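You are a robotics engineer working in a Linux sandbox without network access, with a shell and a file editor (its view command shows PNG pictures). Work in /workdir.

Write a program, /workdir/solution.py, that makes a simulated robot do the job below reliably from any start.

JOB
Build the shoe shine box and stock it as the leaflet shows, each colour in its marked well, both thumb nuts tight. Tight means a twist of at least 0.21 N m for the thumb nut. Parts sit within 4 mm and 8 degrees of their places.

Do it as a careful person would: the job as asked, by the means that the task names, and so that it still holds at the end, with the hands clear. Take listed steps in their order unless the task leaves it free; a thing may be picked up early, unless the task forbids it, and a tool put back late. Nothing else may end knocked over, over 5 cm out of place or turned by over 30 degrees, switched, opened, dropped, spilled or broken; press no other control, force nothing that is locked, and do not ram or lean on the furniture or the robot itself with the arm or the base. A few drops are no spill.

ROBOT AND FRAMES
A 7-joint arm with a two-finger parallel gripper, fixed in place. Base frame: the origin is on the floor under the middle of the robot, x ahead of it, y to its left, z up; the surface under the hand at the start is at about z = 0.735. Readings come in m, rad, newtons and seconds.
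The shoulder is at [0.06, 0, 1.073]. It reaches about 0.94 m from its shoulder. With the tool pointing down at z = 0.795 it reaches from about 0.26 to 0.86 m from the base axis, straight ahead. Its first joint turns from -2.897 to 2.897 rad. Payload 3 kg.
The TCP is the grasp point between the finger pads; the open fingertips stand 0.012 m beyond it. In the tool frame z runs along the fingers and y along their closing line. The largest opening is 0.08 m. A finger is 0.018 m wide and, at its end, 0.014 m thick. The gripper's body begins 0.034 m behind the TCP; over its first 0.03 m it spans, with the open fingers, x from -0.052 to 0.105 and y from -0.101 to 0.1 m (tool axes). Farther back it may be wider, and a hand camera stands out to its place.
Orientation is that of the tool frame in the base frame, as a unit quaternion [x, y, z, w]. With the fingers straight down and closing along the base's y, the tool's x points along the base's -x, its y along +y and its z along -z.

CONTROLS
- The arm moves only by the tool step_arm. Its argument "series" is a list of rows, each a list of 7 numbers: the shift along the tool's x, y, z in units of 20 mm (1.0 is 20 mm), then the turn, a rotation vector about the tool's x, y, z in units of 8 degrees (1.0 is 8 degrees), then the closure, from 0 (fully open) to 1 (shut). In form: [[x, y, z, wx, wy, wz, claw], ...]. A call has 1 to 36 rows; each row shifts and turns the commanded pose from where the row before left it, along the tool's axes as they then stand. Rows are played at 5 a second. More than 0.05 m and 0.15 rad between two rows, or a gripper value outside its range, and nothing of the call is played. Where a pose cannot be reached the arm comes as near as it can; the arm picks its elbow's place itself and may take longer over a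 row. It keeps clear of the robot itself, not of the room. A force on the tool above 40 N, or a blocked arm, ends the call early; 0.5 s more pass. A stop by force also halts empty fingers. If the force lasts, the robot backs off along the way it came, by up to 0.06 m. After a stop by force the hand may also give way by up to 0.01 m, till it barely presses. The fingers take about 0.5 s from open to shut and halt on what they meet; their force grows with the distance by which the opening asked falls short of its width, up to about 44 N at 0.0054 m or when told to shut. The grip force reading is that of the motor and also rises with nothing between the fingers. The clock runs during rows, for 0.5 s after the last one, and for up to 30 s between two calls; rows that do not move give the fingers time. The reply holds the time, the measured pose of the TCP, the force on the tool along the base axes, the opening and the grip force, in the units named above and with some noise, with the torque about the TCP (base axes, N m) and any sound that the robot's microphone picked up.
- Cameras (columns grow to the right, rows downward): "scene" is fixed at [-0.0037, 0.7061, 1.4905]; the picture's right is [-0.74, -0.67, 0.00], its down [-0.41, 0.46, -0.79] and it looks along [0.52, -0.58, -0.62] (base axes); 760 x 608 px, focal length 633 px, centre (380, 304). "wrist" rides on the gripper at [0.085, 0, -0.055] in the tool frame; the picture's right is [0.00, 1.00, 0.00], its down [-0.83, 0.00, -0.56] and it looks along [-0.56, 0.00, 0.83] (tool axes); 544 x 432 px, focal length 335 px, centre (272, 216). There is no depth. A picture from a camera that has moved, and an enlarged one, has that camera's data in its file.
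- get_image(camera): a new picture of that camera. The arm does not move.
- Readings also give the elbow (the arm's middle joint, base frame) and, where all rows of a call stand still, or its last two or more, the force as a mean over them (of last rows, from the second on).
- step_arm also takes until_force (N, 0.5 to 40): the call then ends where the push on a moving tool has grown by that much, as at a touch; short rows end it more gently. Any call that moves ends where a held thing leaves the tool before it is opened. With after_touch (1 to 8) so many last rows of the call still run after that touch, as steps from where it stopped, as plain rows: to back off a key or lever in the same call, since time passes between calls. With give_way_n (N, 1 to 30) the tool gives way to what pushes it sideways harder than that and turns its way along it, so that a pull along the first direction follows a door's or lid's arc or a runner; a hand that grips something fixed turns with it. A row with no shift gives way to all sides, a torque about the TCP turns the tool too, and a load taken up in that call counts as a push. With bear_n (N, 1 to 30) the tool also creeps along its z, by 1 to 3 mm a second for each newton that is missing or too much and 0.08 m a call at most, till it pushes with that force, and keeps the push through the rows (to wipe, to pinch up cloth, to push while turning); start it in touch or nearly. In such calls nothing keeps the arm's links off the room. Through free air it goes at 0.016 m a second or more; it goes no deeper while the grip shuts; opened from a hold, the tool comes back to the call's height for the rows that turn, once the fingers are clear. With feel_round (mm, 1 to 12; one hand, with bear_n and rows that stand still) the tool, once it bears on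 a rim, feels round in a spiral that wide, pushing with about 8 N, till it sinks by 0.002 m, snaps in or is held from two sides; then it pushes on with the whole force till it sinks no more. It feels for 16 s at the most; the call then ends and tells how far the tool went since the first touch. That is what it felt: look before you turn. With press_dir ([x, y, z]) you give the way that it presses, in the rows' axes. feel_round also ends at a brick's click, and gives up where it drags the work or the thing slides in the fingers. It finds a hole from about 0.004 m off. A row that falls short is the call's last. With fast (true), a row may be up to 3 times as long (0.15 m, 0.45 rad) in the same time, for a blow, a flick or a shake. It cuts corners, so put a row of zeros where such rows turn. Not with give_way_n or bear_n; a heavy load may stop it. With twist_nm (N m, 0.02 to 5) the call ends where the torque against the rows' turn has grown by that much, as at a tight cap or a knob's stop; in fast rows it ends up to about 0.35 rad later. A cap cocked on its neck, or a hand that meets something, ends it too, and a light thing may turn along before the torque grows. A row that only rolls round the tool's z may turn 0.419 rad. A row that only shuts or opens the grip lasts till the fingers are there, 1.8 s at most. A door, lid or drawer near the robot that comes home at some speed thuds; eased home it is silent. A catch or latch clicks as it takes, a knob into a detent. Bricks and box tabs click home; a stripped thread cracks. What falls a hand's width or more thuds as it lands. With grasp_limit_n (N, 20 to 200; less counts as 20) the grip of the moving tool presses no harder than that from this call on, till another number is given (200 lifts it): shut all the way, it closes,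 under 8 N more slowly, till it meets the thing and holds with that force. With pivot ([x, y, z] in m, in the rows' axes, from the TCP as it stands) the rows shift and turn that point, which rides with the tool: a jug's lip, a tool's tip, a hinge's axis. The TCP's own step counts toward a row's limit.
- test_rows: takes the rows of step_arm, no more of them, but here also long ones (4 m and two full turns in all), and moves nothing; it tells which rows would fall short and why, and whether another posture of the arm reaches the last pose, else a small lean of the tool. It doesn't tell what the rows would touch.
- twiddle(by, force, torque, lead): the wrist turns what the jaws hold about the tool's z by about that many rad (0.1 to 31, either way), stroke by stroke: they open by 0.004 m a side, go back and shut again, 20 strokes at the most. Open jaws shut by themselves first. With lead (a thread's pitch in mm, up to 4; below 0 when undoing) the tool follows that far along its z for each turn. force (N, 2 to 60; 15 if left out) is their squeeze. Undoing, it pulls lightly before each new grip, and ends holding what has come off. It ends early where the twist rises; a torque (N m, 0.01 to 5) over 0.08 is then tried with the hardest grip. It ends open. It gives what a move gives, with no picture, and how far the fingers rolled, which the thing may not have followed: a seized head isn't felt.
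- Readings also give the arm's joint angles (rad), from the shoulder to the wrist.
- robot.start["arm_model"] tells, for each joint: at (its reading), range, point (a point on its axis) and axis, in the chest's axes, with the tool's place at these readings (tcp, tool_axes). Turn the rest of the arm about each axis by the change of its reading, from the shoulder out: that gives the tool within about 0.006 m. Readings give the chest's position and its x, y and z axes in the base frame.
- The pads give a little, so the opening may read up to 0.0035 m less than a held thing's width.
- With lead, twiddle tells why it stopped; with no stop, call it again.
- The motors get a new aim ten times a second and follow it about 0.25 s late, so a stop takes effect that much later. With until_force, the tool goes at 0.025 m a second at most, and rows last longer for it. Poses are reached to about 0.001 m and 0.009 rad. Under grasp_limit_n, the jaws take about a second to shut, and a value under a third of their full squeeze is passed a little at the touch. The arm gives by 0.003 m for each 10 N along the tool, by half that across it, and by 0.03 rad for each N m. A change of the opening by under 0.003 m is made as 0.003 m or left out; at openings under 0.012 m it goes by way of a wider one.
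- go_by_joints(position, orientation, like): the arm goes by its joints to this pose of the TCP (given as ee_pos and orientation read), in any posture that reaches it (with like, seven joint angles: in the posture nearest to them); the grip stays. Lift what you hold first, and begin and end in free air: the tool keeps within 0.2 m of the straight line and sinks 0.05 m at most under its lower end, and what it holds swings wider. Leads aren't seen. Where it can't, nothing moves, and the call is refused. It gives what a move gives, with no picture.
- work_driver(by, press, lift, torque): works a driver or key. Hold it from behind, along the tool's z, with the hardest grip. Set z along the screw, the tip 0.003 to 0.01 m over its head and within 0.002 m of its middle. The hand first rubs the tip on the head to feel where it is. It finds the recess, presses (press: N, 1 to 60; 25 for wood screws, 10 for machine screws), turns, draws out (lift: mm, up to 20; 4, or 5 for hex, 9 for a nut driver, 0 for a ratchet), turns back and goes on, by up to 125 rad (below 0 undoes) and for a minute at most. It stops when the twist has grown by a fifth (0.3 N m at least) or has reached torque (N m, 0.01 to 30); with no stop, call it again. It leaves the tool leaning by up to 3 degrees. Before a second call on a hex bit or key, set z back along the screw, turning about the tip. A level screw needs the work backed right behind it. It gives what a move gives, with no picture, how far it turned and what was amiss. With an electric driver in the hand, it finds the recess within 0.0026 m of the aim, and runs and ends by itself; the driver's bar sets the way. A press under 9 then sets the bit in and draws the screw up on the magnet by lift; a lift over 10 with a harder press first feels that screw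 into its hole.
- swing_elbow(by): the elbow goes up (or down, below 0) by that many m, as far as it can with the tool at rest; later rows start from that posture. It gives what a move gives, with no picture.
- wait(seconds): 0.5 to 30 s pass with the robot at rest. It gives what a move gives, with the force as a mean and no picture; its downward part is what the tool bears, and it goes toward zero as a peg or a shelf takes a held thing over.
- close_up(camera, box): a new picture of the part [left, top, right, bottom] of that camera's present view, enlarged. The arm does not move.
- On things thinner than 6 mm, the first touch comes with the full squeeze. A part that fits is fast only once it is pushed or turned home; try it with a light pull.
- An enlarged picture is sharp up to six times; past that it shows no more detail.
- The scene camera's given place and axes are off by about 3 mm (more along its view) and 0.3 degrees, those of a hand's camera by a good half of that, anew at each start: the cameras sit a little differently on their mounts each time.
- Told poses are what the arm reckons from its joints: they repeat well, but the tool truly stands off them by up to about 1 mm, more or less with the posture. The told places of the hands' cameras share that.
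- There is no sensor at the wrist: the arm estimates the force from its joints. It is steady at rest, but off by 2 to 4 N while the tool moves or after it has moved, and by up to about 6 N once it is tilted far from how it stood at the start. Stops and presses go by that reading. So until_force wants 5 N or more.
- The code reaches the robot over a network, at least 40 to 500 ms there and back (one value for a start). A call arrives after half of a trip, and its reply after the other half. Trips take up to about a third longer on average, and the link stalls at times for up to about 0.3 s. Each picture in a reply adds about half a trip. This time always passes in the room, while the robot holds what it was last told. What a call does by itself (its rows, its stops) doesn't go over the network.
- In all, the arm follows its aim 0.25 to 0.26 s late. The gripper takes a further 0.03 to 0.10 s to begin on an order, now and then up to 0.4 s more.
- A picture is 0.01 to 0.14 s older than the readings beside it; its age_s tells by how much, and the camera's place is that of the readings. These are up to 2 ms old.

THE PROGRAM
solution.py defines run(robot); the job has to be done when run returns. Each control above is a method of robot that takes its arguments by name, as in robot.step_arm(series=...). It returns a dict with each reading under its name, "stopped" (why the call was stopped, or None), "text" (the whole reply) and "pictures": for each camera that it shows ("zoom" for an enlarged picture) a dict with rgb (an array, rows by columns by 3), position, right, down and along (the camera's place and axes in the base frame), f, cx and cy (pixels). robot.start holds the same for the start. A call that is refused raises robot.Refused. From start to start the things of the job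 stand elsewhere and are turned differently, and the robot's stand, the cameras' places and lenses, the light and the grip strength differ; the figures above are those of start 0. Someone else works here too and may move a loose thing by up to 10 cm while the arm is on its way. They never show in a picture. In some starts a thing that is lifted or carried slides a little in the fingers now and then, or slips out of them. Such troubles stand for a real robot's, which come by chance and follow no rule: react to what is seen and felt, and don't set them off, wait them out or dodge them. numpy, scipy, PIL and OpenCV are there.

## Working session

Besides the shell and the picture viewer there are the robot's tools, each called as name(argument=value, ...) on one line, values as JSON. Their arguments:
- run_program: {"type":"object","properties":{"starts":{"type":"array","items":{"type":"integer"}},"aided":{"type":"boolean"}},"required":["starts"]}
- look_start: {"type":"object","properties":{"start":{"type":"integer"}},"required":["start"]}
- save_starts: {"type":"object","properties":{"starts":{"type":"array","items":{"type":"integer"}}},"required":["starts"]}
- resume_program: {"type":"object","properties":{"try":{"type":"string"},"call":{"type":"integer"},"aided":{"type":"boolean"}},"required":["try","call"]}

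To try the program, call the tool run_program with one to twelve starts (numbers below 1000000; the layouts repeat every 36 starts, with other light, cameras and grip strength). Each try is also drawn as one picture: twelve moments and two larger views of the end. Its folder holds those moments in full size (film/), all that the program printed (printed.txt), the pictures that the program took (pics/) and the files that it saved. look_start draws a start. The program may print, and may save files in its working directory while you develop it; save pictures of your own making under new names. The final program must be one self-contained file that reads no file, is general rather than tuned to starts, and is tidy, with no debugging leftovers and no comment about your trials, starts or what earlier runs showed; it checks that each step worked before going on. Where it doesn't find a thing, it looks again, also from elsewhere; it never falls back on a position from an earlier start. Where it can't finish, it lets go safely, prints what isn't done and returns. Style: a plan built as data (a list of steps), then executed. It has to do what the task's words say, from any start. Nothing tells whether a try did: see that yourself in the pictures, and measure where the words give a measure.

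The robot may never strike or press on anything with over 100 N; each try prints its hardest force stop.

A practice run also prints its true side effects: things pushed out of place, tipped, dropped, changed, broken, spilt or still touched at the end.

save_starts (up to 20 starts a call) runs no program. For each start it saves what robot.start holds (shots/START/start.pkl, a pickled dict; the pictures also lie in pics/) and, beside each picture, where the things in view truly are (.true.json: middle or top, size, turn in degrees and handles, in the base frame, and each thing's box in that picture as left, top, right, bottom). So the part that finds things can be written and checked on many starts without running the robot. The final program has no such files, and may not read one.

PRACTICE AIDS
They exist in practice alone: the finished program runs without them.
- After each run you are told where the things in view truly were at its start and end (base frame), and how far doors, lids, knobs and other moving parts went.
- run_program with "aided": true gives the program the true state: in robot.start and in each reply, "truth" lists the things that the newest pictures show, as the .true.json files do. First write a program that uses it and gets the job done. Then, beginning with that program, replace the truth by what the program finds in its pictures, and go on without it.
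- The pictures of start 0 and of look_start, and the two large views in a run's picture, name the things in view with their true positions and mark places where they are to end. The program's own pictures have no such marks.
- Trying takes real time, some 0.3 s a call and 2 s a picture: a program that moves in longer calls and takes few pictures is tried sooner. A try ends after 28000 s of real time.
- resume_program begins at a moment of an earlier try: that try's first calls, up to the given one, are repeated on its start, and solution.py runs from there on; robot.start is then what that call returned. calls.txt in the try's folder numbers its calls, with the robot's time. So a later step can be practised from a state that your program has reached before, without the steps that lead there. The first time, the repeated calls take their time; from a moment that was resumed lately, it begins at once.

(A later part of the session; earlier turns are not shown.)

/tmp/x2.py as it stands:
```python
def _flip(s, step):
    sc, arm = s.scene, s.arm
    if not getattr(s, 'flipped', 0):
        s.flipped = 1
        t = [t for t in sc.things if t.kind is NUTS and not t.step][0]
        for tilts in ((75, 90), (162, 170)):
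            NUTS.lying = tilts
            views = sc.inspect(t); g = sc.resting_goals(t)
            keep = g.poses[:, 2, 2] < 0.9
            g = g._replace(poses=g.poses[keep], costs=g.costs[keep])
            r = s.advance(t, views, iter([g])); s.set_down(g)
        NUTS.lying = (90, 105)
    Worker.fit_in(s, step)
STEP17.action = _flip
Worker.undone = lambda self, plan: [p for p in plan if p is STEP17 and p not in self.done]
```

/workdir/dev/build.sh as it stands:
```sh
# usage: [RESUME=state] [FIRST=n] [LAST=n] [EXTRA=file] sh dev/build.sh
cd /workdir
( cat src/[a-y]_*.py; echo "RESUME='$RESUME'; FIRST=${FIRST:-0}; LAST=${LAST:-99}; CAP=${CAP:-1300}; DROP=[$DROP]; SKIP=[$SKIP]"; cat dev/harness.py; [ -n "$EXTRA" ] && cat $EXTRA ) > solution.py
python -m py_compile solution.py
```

```bash
cd /workdir && head -c 29000 src/i_work.py
```

```text
# ---------------------------------------------------------------------------------------------- handling

ATTEMPTS = 8
PITCH = 1.25 * MM
THREAD = 7.7 * MM
TWIST = 0.5
NUT_FLATS = 25 * MM, 27.9 * MM


class Worker:
    """Takes things, puts them in their seats and checks that they are there."""

    def __init__(self, scene):
        self.scene, self.arm = scene, scene.arm
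        self.done, self.jams, self.troubled = set(), 0, False

    # Taking

    def approach(self, tool, spheres):
        """Goes to where the hand can come down to the tool pose in a straight line."""
        way = Z if self.scene.held else way_up(tool)
        q, room = self.arm.chain.postures(tool[None])
        q, reached = self.arm.chain.solve(shifted(tool, rise(tool, spheres, 0.15 + 0.09 * tool[2, 2]) / way[2] * way)[None], q)
        if room[0] < 0 or not reached[0]:
            raise Trouble("the place is out of reach")
        self.scene.travel(q[0])
        self.arm.pause()

    def take(self, thing, move, views):
        """Grips the thing, checking on the way down that it is still there, and lifts it a little."""
        scene, arm, kind = self.scene, self.arm, thing.kind
        thing.pose = move.tool @ inverse(move.hold)
        arm.grip(move.gap)
        self.approach(move.tool, hand_points(move.gap))
        for height in (0.035, 0):
            views = [*views, scene.picture(scene.surroundings(thing, 0.012))]
            found = scene.refit(thing, views[-1:], 2, 1.5)
            if found.quality < kind.sure - 0.08:
                raise Trouble(f"the {thing} is not where it was")
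            thing.pose = scene.refit(thing, views, 1.5, 0.3 if kind.round else 1).pose
            tool = pose((thing.pose @ move.hold)[:3, 3], (move.tool if kind.round else thing.pose @ move.hold)[:3, :3])
            if height:
                scene.check(arm.move(shifted(tool, height * way_up(tool)), rest=2))
            else:
                scene.check(arm.move(tool, stride=0.004, rest=1, until_force=9))
        arm.grip(0, rows=3)
        if not -5 * MM < arm.gap - move.grips.width < 2 * MM:
            scene.miss(thing)
            raise Trouble(f"the fingers closed to {arm.gap / MM:.0f} mm on the {thing}")
        self.lift(thing, move.grips, inverse(move.hold))

    def lift(self, thing, grips, in_hand):
        scene, arm = self.scene, self.arm
        scene.held, scene.grips, scene.in_hand, scene.as_taken = thing, grips, in_hand, in_hand
        thing.guesses, thing.near, thing.step, self.jams = [thing.pose], None, None, 0
        scene.check(arm.move(shifted(arm.aim, 0.03 * Z), stride=0.005, until_force=20))
        arm.pause()

    def push(self, thing, push):
        """Slides or turns a thing that the fingers can't straddle squarely, or snatches it and lays it elsewhere."""
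        scene, arm, track = self.scene, self.arm, push.track
        arm.grip(OPEN)
        self.approach(track[0], hand_points(OPEN))
        if scene.refit(thing, [scene.picture(scene.surroundings(thing, 0.012))], 2, 1.5).quality < thing.kind.sure - 0.08:
            raise Trouble(f"the {thing} is not where it was")
        arm.grip(push.gap, rows=3)
        scene.check(arm.move(shifted(track[0], 0.035 * Z), rest=2))
        scene.check(arm.move(track[0], stride=0.004, rest=1, until_force=9))
        if len(track) == 1:
            for gap in (0.06, 0.045, 0):
                arm.grip(gap, rows=3)
            widths = 2 * thing.kind.shape.profile[:, 0]
            self.lift(thing, Grips(widths.min(), widths.max(), None, None), inverse(track[0]) @ push.end)
            return self.set_down()
        arm.follow([T for a, b in zip(track, track[1:]) for T in steps_between(a, b, 0.003)], until_force=10)
        shift = (arm.tool[:3, 3] - track[0, :3, 3]) * (1, 1, 0)
        scene.lose(thing, thing.centre + shift)
        scene.check(arm.move(shifted(arm.aim, -2 * MM * unit(shift)), rest=1))
        scene.check(arm.move(shifted(arm.aim, 0.03 * Z), stride=0.005))
        scene.rise()
        arm.grip(0.06)

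    def make_room(self, thing, goals, waiting):
        """For a thing that can't be taken: sets aside a loose thing or one of the stock that hinders, or else pushes it."""
        scene, chain, resting = self.scene, self.arm.chain, self.scene.resting_goals(thing)
        loose = scene.loose(thing, *waiting)
        stock = [t for t in scene.standing(thing, *waiting) if t.step and t.step.mark is not None]
        for others, stage in itertools.product((loose, loose + stock), (goals, resting)):
            move = plan_pick(chain, thing.kind, thing.pose, stage, scene.solids(thing, *others))
            hindering = move and in_the_way(others, np.concatenate([column(move.tool), column(move.end)]), hand_points(move.gap))
            if hindering:
                return self.set_aside(hindering[0], (thing, *waiting))
        push = plan_push(chain, thing.kind, thing.pose, resting, scene.solids(thing, *loose))
        if push is None:
            raise Trouble(f"there is no way to take the {thing}")
        hindering = in_the_way(loose, np.concatenate([column(push.track[0]), push.track, column(push.track[-1])]), hand_points(push.gap))
        hindering += in_the_way(loose, steps_between(thing.pose, push.end, 0.01), part_points(thing.kind.shape), -2 * MM)
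        return self.set_aside(hindering[0], (thing, *waiting)) if hindering else self.push(thing, push)

    def advance(self, thing, views, stages, waiting=()):
        """Takes the thing for the first of the stages (goals) that is within one move, and returns that.

        If none is, or something lies on it, it does something towards that.
        """
        scene, first = self.scene, next(stages)
        on_top = [t for t in scene.lying_on(*thing.solid, thing) if t not in waiting]
        if on_top:
            return self.set_aside(on_top[0], (thing, *waiting))
        for goals in itertools.chain([first], stages):
            move = plan_pick(self.arm.chain, thing.kind, thing.pose, goals, scene.solids(thing))
            if move:
                self.take(thing, move, views)
                return goals
        return self.make_room(thing, first, waiting)

    def set_aside(self, thing, waiting=()):
        """Moves the thing to a free place, or else does something towards that."""
        views = self.scene.inspect(thing)
        goals = self.advance(thing, views, iter([self.scene.resting_goals(thing, away=0.06)]), waiting)
        if goals:
            self.set_down(goals)

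    def fetch(self, thing, step):
        """Takes the thing for its seat, unless it has dropped into that. What lies on the base is cleared away first."""
        scene = self.scene
        for _ in range(10):
            litter = [t for t in scene.loose(thing) if (np.abs(place(inverse(scene.base), t.centre)) < (0.16, 0.09, 1)).all()]
            litter += scene.lying_on(thing.kind.shape, step.seat(scene), thing)
            if litter:
                self.set_aside(litter[0])
                continue
            views, goals = scene.inspect(thing), step.goals(scene)
            if np.linalg.norm(thing.pose[:3, 3] - step.seat(scene)[:3, 3]) < 0.01 and self.sits(thing, step, views):
                return
            stage = self.advance(thing, views, scene.stages(thing, goals))
            if stage is goals:
                return
            if stage:
                self.set_down(stage)
        raise Trouble(f"there is no way to take the {thing}")

    # Putting

    def hover(self, goals):
        """Brings the held thing over the goal that suits its hold best, choosing anew if it moves in the fingers.

        Returns which goal that is and the drop for it, or None.
        """
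        scene, arm = self.scene, self.arm
        scene.refit_load([scene.picture()], margin=0.11)
        for _ in range(3):
            hold = inverse(scene.in_hand)
            costs, tools, drops = placements(arm.chain, scene.grips.span, hold[None], goals.poses, scene.solids(), goals.drops)
            best = best_placement(goals.costs + costs[0], tools[0], scene.grips.span, scene.solids())
            if best is None:
                return None
            scene.held.guesses.append(goals.poses[best])
            scene.rise()
            self.approach(goals.poses[best] @ hold, scene.spheres())
            scene.refit_load([scene.picture()])
            distance, angle = gap_between(hold, inverse(scene.in_hand))
            if distance < 4 * MM and angle < 3 * DEG:
                break
        return best, drops[0, best]

    def set_down(self, goals=None):
        """Sets the held thing down at one of the goals, or else in any resting place."""
        scene, arm, thing = self.scene, self.arm, self.scene.held
        choice = goals and self.hover(goals)
        if not choice:
            goals = scene.resting_goals(thing)
            choice = self.hover(goals)
        if not choice:
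            raise Trouble(f"the {thing} can't be set down as it is held")
        goal = goals.poses[choice[0]]
        thing.rests += (goal,)
        scene.check(arm.move(shifted(goal @ inverse(scene.in_hand), (0.012 if thing.kind.round else 0.018) * Z), rest=2))
        if thing.kind.round:
            arm.move(shifted(arm.aim, -0.014 * Z), stride=MM, rest=1, until_force=6)
            scene.check()
        elif abs(goal[2, 0]) > 0.9:
            self.peck(goal[:3, 1])
        else:
            self.lower(goal, 0.015, 0)
        self.release()

    def peck(self, sideways):
        """Tries spots side by side till the end of the held panel finds the gap between the rack's jaws, and lowers it in."""
        arm, above = self.arm, self.arm.aim
        for start in shifted(above, np.outer(np.array([0, 1, -1, 2, -2, 3, -3, 4, -4]) * 1.4 * MM, sideways)):
            self.scene.check(arm.move(shifted(start, 2 * MM * Z), rest=1))
            if not arm.move(shifted(start, -0.011 * Z), stride=MM, rest=1, until_force=6):
                arm.move(shifted(start, -0.018 * Z), stride=1.5 * MM, rest=1, until_force=6)
                return self.scene.check()
            self.scene.check(arm.move(shifted(start, 2 * MM * Z)))
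        raise Trouble(f"the {self.scene.held} does not go into the rack")

    def release(self):
        scene, arm = self.scene, self.arm
        thing, scene.held = scene.held, None
        thing.pose, thing.guesses = scene.load, []
        arm.grip(max(scene.grips.span, arm.gap) + 2 * SLACK, rows=2)
        scene.check(arm.move(shifted(arm.aim, (0.115 + 0.09 * arm.aim[2, 2]) * way_up(arm.aim)), stride=0.006))
        scene.rise()

    def settle(self, goal, ends):
        """Brings the ends (points of the tool's frame) to where the goal has them, sideways to a fraction of a millimetre.

        The joints stick and then slip, so the tool is jogged off and back till it comes to rest well enough.
        """
        arm, offsets = self.arm, []
        self.scene.check(arm.move(goal, stride=0.004, rest=1))
        for tries in range(12):
            misses = (carry(arm.tool, ends) - carry(goal, ends)) @ goal[:3, 1]
            if np.abs(misses).max() < (0.2 + 0.025 * tries) * MM:
                break
            offsets.append(step_between(arm.aim, arm.tool))
            aim = nudged(goal, -np.sum(offsets, 0) / (len(offsets) + 1))
            miss = step_between(goal, arm.tool)
            jog = np.array([0, 1.5 * MM, 0, 0, 0, 0.012]) * np.sign(miss) * (np.abs(miss) > (1, 0.1 * MM, 1, 1, 1, 0.0012))
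            self.scene.check(arm.follow([nudged(aim, jog)] * 3 + [aim] * 2))

    def measure(self):
        """Measures the base and the held thing in one picture; returns whether enough of the base showed."""
        views = [self.scene.picture()]
        self.scene.refit_load(views)
        return self.scene.refit_base(views)

    def height(self, seat):
        """How high the held thing's foot is over the seat."""
        return self.scene.load[2, 3] - seat[2, 3]

    def put(self, step):
        """Brings the held thing over its seat, aligns it by eye and lowers it in."""
        scene, arm, kind = self.scene, self.arm, step.kind
        choice = self.hover(step.goals(scene))
        if choice is None:
            self.set_down()
            raise Trouble("it could not be put in as it was held")
        which, drop = choice

        def over(height):
            return shifted(step.goals(scene).poses[which], height * Z) @ inverse(scene.in_hand)

        if not self.measure():
            above, middle = arm.aim, pose(place(scene.load, kind.shape.middle))
            scene.check(arm.move(middle @ spin(np.copysign(1.2, arm.q[6])) @ inverse(middle) @ above, rest=2))
            self.measure()
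            scene.check(arm.move(above))
        scene.check(arm.move(over(kind.entry + 0.012), rest=3))
        self.measure()
        if kind.round:
            scene.check(arm.move(over(kind.entry + 3 * MM), stride=0.004, rest=1))
        else:
            self.settle(over(kind.entry + 3 * MM), carry(scene.in_hand, np.outer((-1, 1), kind.shape.high[0] * X)))
        self.lower(step.seat(scene), kind.entry, drop)

    def stir(self, depth, radius):
        """Sinks slowly by depth while going round in widening circles, so that an edge that has caught slips into its seat."""
        rows = np.arange(1, 29)
        radii = radius * np.interp(rows, (0, 3, 18, 25, 28), (0, 0.25, 1, 1, 0))
        offsets = radii[:, None] * level(rows * np.pi / 3) - np.outer(np.interp(rows, (0, 6, 28), (0, 0.6, 1)) * depth, Z)
        self.arm.follow(shifted(self.arm.aim, offsets), until_force=25)
        self.scene.check()

    def lower(self, seat, entry, drop):
        """Lowers the held thing from over the entry of its seat till it is home, or within the drop of that."""
        scene, arm = self.scene, self.arm

        def down_to(height, stride, force):
            stopped = arm.move(shifted(arm.aim, (height - self.height(seat)) * Z), stride=stride, rest=1, until_force=force)
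            scene.check()
            return stopped

        kind = scene.held.kind
        if kind.round:
            down_to(entry - 5 * MM, MM, 7)
        for radius in np.array([3, 4, 4] if kind.panel else [1.4, 2, 2.6]) * MM:
            if self.height(seat) > entry - 3.5 * MM:
                self.stir(np.clip(self.height(seat) - entry, 0, 3 * MM) + (7 if kind.panel else 4) * MM, radius)
            stopped = down_to(drop + 5 * MM, 3 * MM, 10) if self.height(seat) > drop + 7 * MM else None
            stopped = stopped or down_to(drop - 0.5 * MM, 1.5 * MM, 8)
            if self.height(seat) < min(drop + 4 * MM, entry - 2.5 * MM):
                return
            self.stir(2 * MM, radius if kind.panel else 1.4 * MM)
        self.jams += 1
        raise Trouble(f"the {scene.held} stops {self.height(seat) / MM:.0f} mm over its seat")

    def sits(self, thing, step, views):
        """Whether the views show the thing in its seat."""
        kind, found, seat = thing.kind, self.scene.locate(thing, views), step.seat(self.scene)
        off = np.linalg.norm(place(found.pose, kind.shape.middle) - place(seat, kind.shape.middle))
        square = kind.round or np.cos(kind.spins * heading((inverse(seat) @ found.pose)[:3, 0])) > np.cos(kind.spins * 3 * DEG)
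        if found.quality > kind.sure and off < 3.2 * MM and angle_between(found.pose[:3, 2], Z) < 6 * DEG and square:
            thing.pose, thing.step = pose(seat[:3, 3], tip_onto(found.pose[:3, 2], Z) @ found.pose[:3, :3]), step
        return thing.step is step

    # Screwing

    def straddle(self, nut, axes):
        """Measures the nut on its stud from just above it, and lowers the open fingers round it."""
        scene, arm = self.scene, self.arm
        arm.grip(NUTS.grips[0].width + 4 * SLACK)
        scene.check(arm.move(pose(place(nut.pose, 0.028 * Z), axes), rest=2))
        views = [scene.picture()]
        scene.refit_base(views)
        found = fit(NUT, nut.pose, views, [0.5, 0.5, 3, 0, 0, 0], reaches=(4, 2.5, 1.5, 1))
        if found.quality < NUTS.sure - 0.08:
            scene.lose(nut, nut.centre)
            raise Trouble("the nut is not on its stud")
        nut.pose = found.pose
        scene.check(arm.move(pose(place(nut.pose, 0.018 * Z), axes), stride=0.003, rest=1, until_force=9))

    def withstands(self):
        """Turns the nut on with the hardest grip; returns whether it stays behind, so that its corners force the fingers apart.

        That takes a twist of about half a newton metre.
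        """
        arm = self.arm
        arm.grip(0, rows=3)
        least = arm.gap
        for _ in range(22):
            self.scene.check(arm.follow([arm.aim @ spin(0.06)]))
            least = min(least, arm.gap)
            if NUT_FLATS[0] < least < NUT_FLATS[1] and arm.gap > least + 0.45 * MM:
                return True
        return False

    # The actions of the plan

    def look_round(self, step):
        self.scene.explore(PLAN)

    def fit_in(self, step):
        scene = self.scene
        things = [t for t in scene.things if (t.kind, t.paint, t.step) == (step.kind, scene.marks.get(step, t.paint), None)]
        if scene.held and (scene.held not in things or self.jams > 1):
            self.set_down()
        if scene.held is None:
            for lost in [t for t in scene.things if t.pose is None and t.near is not None]:
                scene.inspect(lost)
            seat = step.seat(scene)[:3, 3]
            self.fetch(min(things, key=lambda t: np.inf if t.pose is None else np.linalg.norm(t.centre - seat) + (t.pose[2, 2] < 0.98)), step)
        thing = scene.held
        if thing is None:
            return
        self.put(step)
        self.release()
        self.arm.pause()
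        views = [scene.picture()]
        scene.refit_base(views)
        if not (self.sits(thing, step, views) or self.sits(thing, step, scene.inspect(thing))):
            raise Trouble(f"the {thing} does not sit right")

    def tighten(self, step):
        """Runs the nut down, centring the hand on it every two turns, till it is seen on the foot rest and withstands a hard twist."""
        scene, arm = self.scene, self.arm
        nut = min((t for t in scene.things if t.kind is NUTS and t.step), key=lambda t: np.linalg.norm(t.centre - step.seat(scene)[:3, 3]))
        tools = nut.pose @ pose(0.019 * Z, tool_axes(around(12)))
        arm.grip(NUTS.grips[0].width + 4 * SLACK)
        costs = stances(arm.chain, tools, arm.gap, scene.solids(nut), 0.06)
        costs += stances(arm.chain, tools @ spin(1.3), arm.gap, scene.solids(nut), 0.06)
        self.approach(tools[costs.argmin()], hand_points(arm.gap))
        axes, stopped = tip_onto(arm.aim[:3, 2], -Z) @ arm.aim[:3, :3], None
        for _ in range(14):
            self.straddle(nut, axes)
            slack = nut.pose[2, 3] - step.seat(scene)[2, 3]
            stiff = (stopped or slack < MM) and self.withstands()
            if stiff and slack < 2.2 * MM:
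                arm.grip(NUTS.grips[0].width + 4 * SLACK, rows=2)
                return scene.rise()
            by = -3.0 if stiff else float(np.clip(2 * np.pi * slack / PITCH + 2, 3, 12.5))
            stopped = arm.call("twiddle", by=by, force=40 if stiff else 15, torque=TWIST, lead=np.sign(by) * PITCH / MM)
            arm.aim = arm.tool
            nut.pose = shifted(nut.pose, -np.clip(arm.reply["fingers rolled"] / (2 * np.pi) * PITCH, -MM, max(slack, 0)) * Z)
        raise Trouble("the nut does not come tight")

    def review(self, step):
        """Looks whether all that has been put in still sits; what doesn't is sought, and its step is to be done again."""
        scene = self.scene
        views = scene.tour(REVIEW_SIGHTS, 0.3)
        scene.refit_base(views)
        for thing in [t for t in scene.things if t.step]:
            found = scene.refit(thing, views, 1, 1.5)
            if found.count > 60 and found.quality < thing.kind.sure - 0.08:
                its_step, thing.step = thing.step, None
                self.sits(thing, its_step, scene.inspect(thing))

    def withdraw(self, step):
        self.scene.rise()
        self.scene.gaze(place(self.scene.base, 0.08 * Z), 0, 35, 0.45)

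    # Carrying out

    def back_off(self):
        """Frees the hand after trouble; a thing that it holds stays in it."""
        if self.scene.held is None:
            self.arm.grip(min(self.arm.gap + 0.014, OPEN), rows=2)
        self.scene.rise()
        if self.scene.held is None:
            self.arm.grip(0.06)
        self.arm.pause()

    def let_go(self):
        """Sets down what is held, in its resting place or else straight below, and takes the hand clear."""
        def lower_and_release():
            self.arm.move(shifted(self.arm.aim, (TABLE - self.arm.aim[2, 3]) * Z), stride=0.005, until_force=6)
            self.release()

        for action in (self.back_off, self.set_down, lower_and_release):
            try:
                if self.scene.held or action == self.back_off:
                    action()
            except Trouble as trouble:
                print(f"letting go: {trouble}")

    def undone(self, plan):
        """A step that has put a thing in its seat counts only while that thing is there."""
        seated = [thing.step for thing in self.scene.things]
        return [step for step in plan if step not in (seated if step.action is Worker.fit_in else self.done)]

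    def attempt(self, step):
        try:
            if self.troubled:
                self.back_off()
            step.action(self, step)
            self.done.add(step)
            self.troubled = False
        except Trouble as trouble:
            print(f"{step.name}: {trouble}")
            self.troubled = True

    def carry_out(self, plan):
        """Always goes on with the first step that isn't done."""
        tries = Counter()
        while (left := self.undone(plan)) and tries[left[0]] < ATTEMPTS:
            tries[left[0]] += 1
            self.attempt(left[0])
        if left:
            self.let_go()
            print("Not done: " + "; ".join(step.name for step in left))
        else:
            print("The box is built and stocked, and both nuts are tight.")
```

```bash
cd /workdir && tail -c +29001 src/i_work.py; cat src/y_job.py src/z_run.py
```

```text
# ---------------------------------------------------------------------------------------------- the job

@dataclass(eq=False)
class Step:
    """An action, the kind of part for it, its seat as a function of the scene, and the spot that shows which paint goes there."""
    name: str
    action: object
    kind: Kind = None
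    seat: object = None
    mark: np.ndarray = None

    def goals(self, scene):
        return Goals(self.seat(scene) @ spin(around(self.kind.spins)), 0, self.kind.drops, self.kind.grips)


def at(x, y, z, degrees=0):
    return lambda scene: scene.base @ flat(x * MM, y * MM, degrees * DEG, z * MM)


def between_cleats(scene):
    a, b = (thing.pose[:3, 3] for thing in scene.things if thing.kind is SIDES)
    return flat(*(a + b)[:2] / 2, heading(a - b), scene.base[2, 3] + 14 * MM)


def dot(x, y, z, radius):
    return ring(radius, z, x, y, 8) * MM


STOCK = {TINS: ["black", "brown", "cream"], BOTTLES: ["blue", "white"], DAUBERS: ["black", "brown", "cream"], SIDES: ["red"] * 2,
         DIVIDERS: ["yellow"], ENDS: ["green"] * 2, RESTS: ["black"], NUTS: ["yellow"] * 2}

PLAN = [
    Step("finding the base and the parts", Worker.look_round),
    *[Step("a tin into its well", Worker.fit_in, TINS, at(x, y, 28), dot(x, y, 28, 7)) for x, y in TIN_WELLS],
    *[Step("a bottle into its well", Worker.fit_in, BOTTLES, at(x, y, 14), dot(x + 26, y, 30.3, 1.5)) for x, y in BOTTLE_WELLS],
    *[Step("a dauber into its well", Worker.fit_in, DAUBERS, at(x, y, 14), dot(x + 16, y, 30.3, 1.5)) for x, y in DAUBER_WELLS],
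    Step("checking the stock", Worker.review),
    Step("the far side panel, cleats inward", Worker.fit_in, SIDES, at(0, 75.1, 14, 180)),
    Step("the near side panel, cleats inward", Worker.fit_in, SIDES, at(0, -75.1, 14)),
    Step("the divider between the cleats", Worker.fit_in, DIVIDERS, between_cleats),
    *[Step("an end panel into its slots", Worker.fit_in, ENDS, at(x, 0, 14, 90)) for x in (145.15, -145.15)],
    Step("checking the walls", Worker.review),
    Step("the foot rest onto the studs", Worker.fit_in, RESTS, at(0, 0, 139)),
    *[step for x, y in STUDS for step in (Step("a thumb nut onto its stud", Worker.fit_in, NUTS, at(x, y, 151 + THREAD / MM)),
                                          Step("a thumb nut tight", Worker.tighten, NUTS, at(x, y, 151)))],
    Step("the first nut still tight", Worker.tighten, NUTS, at(*STUDS[0], 151)),
    Step("the hand clear", Worker.withdraw),
]


def run(robot):
    things = [Thing(kind, paint) for kind, paints in STOCK.items() for paint in paints]
    Worker(Scene(Arm(robot), things)).carry_out(PLAN)
```

```bash
cd /workdir && cp -r src /tmp/src_047 && ls runs/043_start142/s05*.pkl && RESUME="043:142:594:17:18" EXTRA=/tmp/x2.py sh dev/build.sh && echo ok
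```

```text
runs/043_start142/s0512.pkl
runs/043_start142/s0549.pkl
runs/043_start142/s0556.pkl
runs/043_start142/s0594.pkl
ok
```

resume_program(try="043_start142", call=594, aided=true)

```text
start 142: the program ran to its end; ended at 1180 s after 91 calls; force stops 0; side effects: none; picture: runs/048_start142/film.png
truly, at the start (base frame, m): shine box base middle [0.399, 0.407, 0.818], turned -35.0 degrees; green end panel middle [0.019, 0.643, 0.805], turned 42.0 degrees; red side panel middle [0.184, 0.578, 0.769], turned 42.0 degrees; green end panel middle [0.137, 0.749, 0.805], turned 42.0 degrees; red side panel middle [0.214, 0.545, 0.769], turned 42.0 degrees; yellow divider middle [0.157, 0.608, 0.769], turned 42.0 degrees; foot rest middle [0.117, 0.653, 0.762], turned 42.0 degrees; black polish tin middle [0.785, 0.218, 0.753], turned 153.0 degrees; black dauber middle [0.658, 0.113, 0.787], turned 53.0 degrees; brown polish tin middle [0.463, 0.151, 0.753], turned -18.0 degrees; brown dauber middle [0.632, 0.187, 0.787], turned 71.0 degrees; cream polish tin middle [0.514, 0.08, 0.753], turned 82.0 degrees; cream dauber middle [0.761, 0.158, 0.787], turned -58.0 degrees; blue bottle middle [0.669, 0.346, 0.789], turned -72.0 degrees; white bottle middle [0.694, 0.006, 0.75], turned -128.0 degrees; thumb nut middle [0.55, 0.238, 0.751], turned -67.0 degrees
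truly, at the end (base frame, m): shine box base middle [0.399, 0.407, 0.818], turned -35.0 degrees; green end panel middle [0.28, 0.489, 0.811], turned 55.0 degrees; red side panel middle [0.357, 0.347, 0.775], turned -35.0 degrees; green end panel middle [0.518, 0.324, 0.811], turned -125.0 degrees; red side panel middle [0.439, 0.466, 0.775], turned 145.0 degrees; yellow divider middle [0.399, 0.407, 0.775], turned 55.0 degrees; foot rest middle [0.399, 0.407, 0.883], turned -34.0 degrees; black polish tin middle [0.409, 0.356, 0.773], turned 163.0 degrees; black dauber middle [0.343, 0.393, 0.793], turned 124.0 degrees; brown dauber middle [0.368, 0.428, 0.793], turned -158.0 degrees; cream polish tin middle [0.471, 0.357, 0.773], turned 167.0 degrees; blue bottle middle [0.307, 0.428, 0.795], turned -136.0 degrees; thumb nut middle [0.298, 0.476, 0.901], turned -133.0 degrees; thumb nut middle [0.586, 0.099, 0.751], turned -67.0 degrees; panel board middle [0.147, 0.619, 0.746], turned -48.0 degrees; shine box leaflet middle [0.624, 0.603, 0.868], turned -45.0 degrees
left [] calls 685 cpu 10
```

```bash
cd /workdir && grep -h -E '^(!|STEP|left|   T)|advance|release' runs/048_*/log.txt | cut -c1-220
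```

```text
STEP 17  a thumb nut onto its stud call 595 cpu 2
   #601 advance yellow thumb nut at [314.5 -108.9 8.5 | -0.06 0.11 125.62] cpu 2
!  #601 take yellow thumb nut cost 6.6 gap 43 hold [-2.4 0.0 17.1 | 0.00 -20.00 0.00] tool z [ 0.29  0.18 -0.94]
   T #610 held thumb nut in tool [0.5 0.3 9.5], believed [0.9 0.  9.3] tilt 0
!! #611 set down yellow thumb nut
   #620 release at [377.8 -180.9 20.6 | 6.95 74.89 -8.86] force [ 0.5 -0.1  4.7]
   T #621 thumb nut moved [0.612, 0.038, 0.757] -> [0.614, 0.036, 0.757] tilt 75 -> 90 yaw 14.0 -> 45.0 (tcp [0.62 0.03 0.76])
   #632 advance yellow thumb nut at [380.9 -181.3 22.3 | 8.28 89.83 -8.17] cpu 5
!  #632 take yellow thumb nut cost 15.3 gap 43 hold [4.9 0.0 0.1 | 0.00 135.00 0.00] tool z [ 0.5  -0.5  -0.71]
   T #641 held thumb nut in tool [ 0.9  0.3 10. ], believed [2.1 0.  9.1] tilt 90
!! #642 set down yellow thumb nut
   #651 release at [332.4 -147.0 28.0 | -14.75 -161.48 -1.84] force [-1.7  1.2  3.7]
   T #652 thumb nut moved [0.587, 0.098, 0.755] -> [0.586, 0.099, 0.751] tilt 162 -> 180 yaw -68.0 -> -67.0 (tcp [0.59 0.1  0.76])
   #660 advance yellow thumb nut at [221.0 -53.3 8.6 | -0.10 0.03 34.62] cpu 8
!  #660 take yellow thumb nut cost 0.7 gap 43 hold [-0.0 0.0 15.5 | 0.00 -0.00 0.00] tool z [-0. -0. -1.]
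   T #669 held thumb nut in tool [0.7 0.2 7.9], believed [0.  0.  7.5] tilt 0
   #681 release at [-122.1 0.0 158.7 | 0.06 0.15 134.80] force [ 0.   1.3 -0.4]
!! #685 The box is built and stocked, and both nuts are tight.
left [] calls 685 cpu 10
```

```bash
cd /workdir && tail -2 runs/048_start142/calls.txt | cut -c1-200; ls runs/048_start142/*.pkl | grep '/s' ; RESUME="048:142:685:18:22" sh dev/build.sh
```

```text
684 1179.7 s wait
685 1179.9 s get_image
runs/048_start142/s0594.pkl
runs/048_start142/s0685.pkl
```

resume_program(try="048_start142", call=685, aided=true)

```text
start 142: the program ran to its end; ended at 1709 s after 174 calls; force stops 0; side effects: none; picture: runs/049_start142/film.png
truly, at the start (base frame, m): shine box base middle [0.399, 0.407, 0.818], turned -35.0 degrees; green end panel middle [0.019, 0.643, 0.805], turned 42.0 degrees; red side panel middle [0.184, 0.578, 0.769], turned 42.0 degrees; green end panel middle [0.137, 0.749, 0.805], turned 42.0 degrees; red side panel middle [0.214, 0.545, 0.769], turned 42.0 degrees; yellow divider middle [0.157, 0.608, 0.769], turned 42.0 degrees; foot rest middle [0.117, 0.653, 0.762], turned 42.0 degrees; black polish tin middle [0.785, 0.218, 0.753], turned 153.0 degrees; black dauber middle [0.658, 0.113, 0.787], turned 53.0 degrees; brown polish tin middle [0.463, 0.151, 0.753], turned -18.0 degrees; brown dauber middle [0.632, 0.187, 0.787], turned 71.0 degrees; cream polish tin middle [0.514, 0.08, 0.753], turned 82.0 degrees; cream dauber middle [0.761, 0.158, 0.787], turned -58.0 degrees; blue bottle middle [0.669, 0.346, 0.789], turned -72.0 degrees; white bottle middle [0.694, 0.006, 0.75], turned -128.0 degrees; thumb nut middle [0.55, 0.238, 0.751], turned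 -67.0 degrees
truly, at the end (base frame, m): shine box base middle [0.397, 0.406, 0.818], turned -35.0 degrees; green end panel middle [0.279, 0.488, 0.811], turned 55.0 degrees; red side panel middle [0.356, 0.346, 0.775], turned -35.0 degrees; green end panel middle [0.516, 0.323, 0.811], turned -125.0 degrees; red side panel middle [0.438, 0.465, 0.775], turned 145.0 degrees; yellow divider middle [0.398, 0.406, 0.775], turned 55.0 degrees; foot rest middle [0.398, 0.406, 0.883], turned -34.0 degrees; black polish tin middle [0.408, 0.355, 0.773], turned 163.0 degrees; black dauber middle [0.342, 0.393, 0.793], turned 124.0 degrees; brown dauber middle [0.367, 0.428, 0.793], turned -158.0 degrees; cream polish tin middle [0.47, 0.356, 0.773], turned 167.0 degrees; blue bottle middle [0.306, 0.428, 0.795], turned -136.0 degrees; thumb nut middle [0.297, 0.475, 0.894], turned -157.0 degrees; thumb nut middle [0.498, 0.336, 0.894], turned 3.0 degrees; panel board middle [0.147, 0.619, 0.746], turned -48.0 degrees; shine box leaflet middle [0.624, 0.603, 0.868], turned -45.0 degrees
left [] calls 859 cpu 20
```

```bash
cd /workdir && grep -h -E '^(!|STEP|left|   T)|advance|release' runs/049_*/log.txt | cut -c1-220
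```

```text
STEP 18  a thumb nut tight call 686 cpu 2
   T #699 thumb nut moved [0.298, 0.476, 0.901] -> [0.298, 0.475, 0.896] tilt 0 -> 0 yaw -133.0 -> -127.0 (tcp [0.3  0.48 0.91])
STEP 19  a thumb nut onto its stud call 729 cpu 3
   #738 advance yellow thumb nut at [328.7 -146.9 24.9 | -18.28 -179.01 0.14] cpu 4
!  #738 take yellow thumb nut cost 19.0 gap 43 hold [-6.4 0.0 -1.4 | -0.00 -135.00 -0.00] tool z [-0.37 -0.6  -0.71]
   T #747 held thumb nut in tool [-2.4 -0.2 11.2], believed [-2.1  0.  11.1] tilt 180
!! #748 set down yellow thumb nut
   #757 release at [375.7 -179.8 26.4 | 9.53 104.64 -7.49] force [-0.9  2.1  4.8]
   T #758 thumb nut moved [0.612, 0.04, 0.759] -> [0.611, 0.041, 0.757] tilt 103 -> 90 yaw -142.0 -> -131.0 (tcp [0.61 0.05 0.77])
   #771 advance yellow thumb nut at [374.4 -179.6 22.6 | 5.81 89.75 -5.36] cpu 18
!  #771 take yellow thumb nut cost 5.2 gap 43 hold [-3.2 0.0 14.3 | 0.00 -40.00 0.00] tool z [-0.57  0.51 -0.64]
   T #780 held thumb nut in tool [ 0.9 -0.1  7. ], believed [1.6 0.  6.9] tilt 90
   T #788 thumb nut moved [0.623, 0.039, 1.007] -> [0.297, 0.476, 0.894] tilt 84 -> 0 yaw -129.0 -> -155.0 (tcp [0.5  0.33 0.99])
   #794 release at [122.3 0.1 158.7 | -0.12 0.08 150.11] force [ 4.4  1.3 -0.7]
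STEP 20  a thumb nut tight call 800 cpu 19
   T #813 thumb nut moved [0.498, 0.337, 0.901] -> [0.498, 0.337, 0.896] tilt 0 -> 0 yaw 48.0 -> 67.0 (tcp [0.5  0.34 0.91])
STEP 21  the first nut still tight call 845 cpu 20
left [] calls 859 cpu 20
```

```bash
cd /workdir && CAP=1600 sh dev/build.sh
```

```text
(no output)
```

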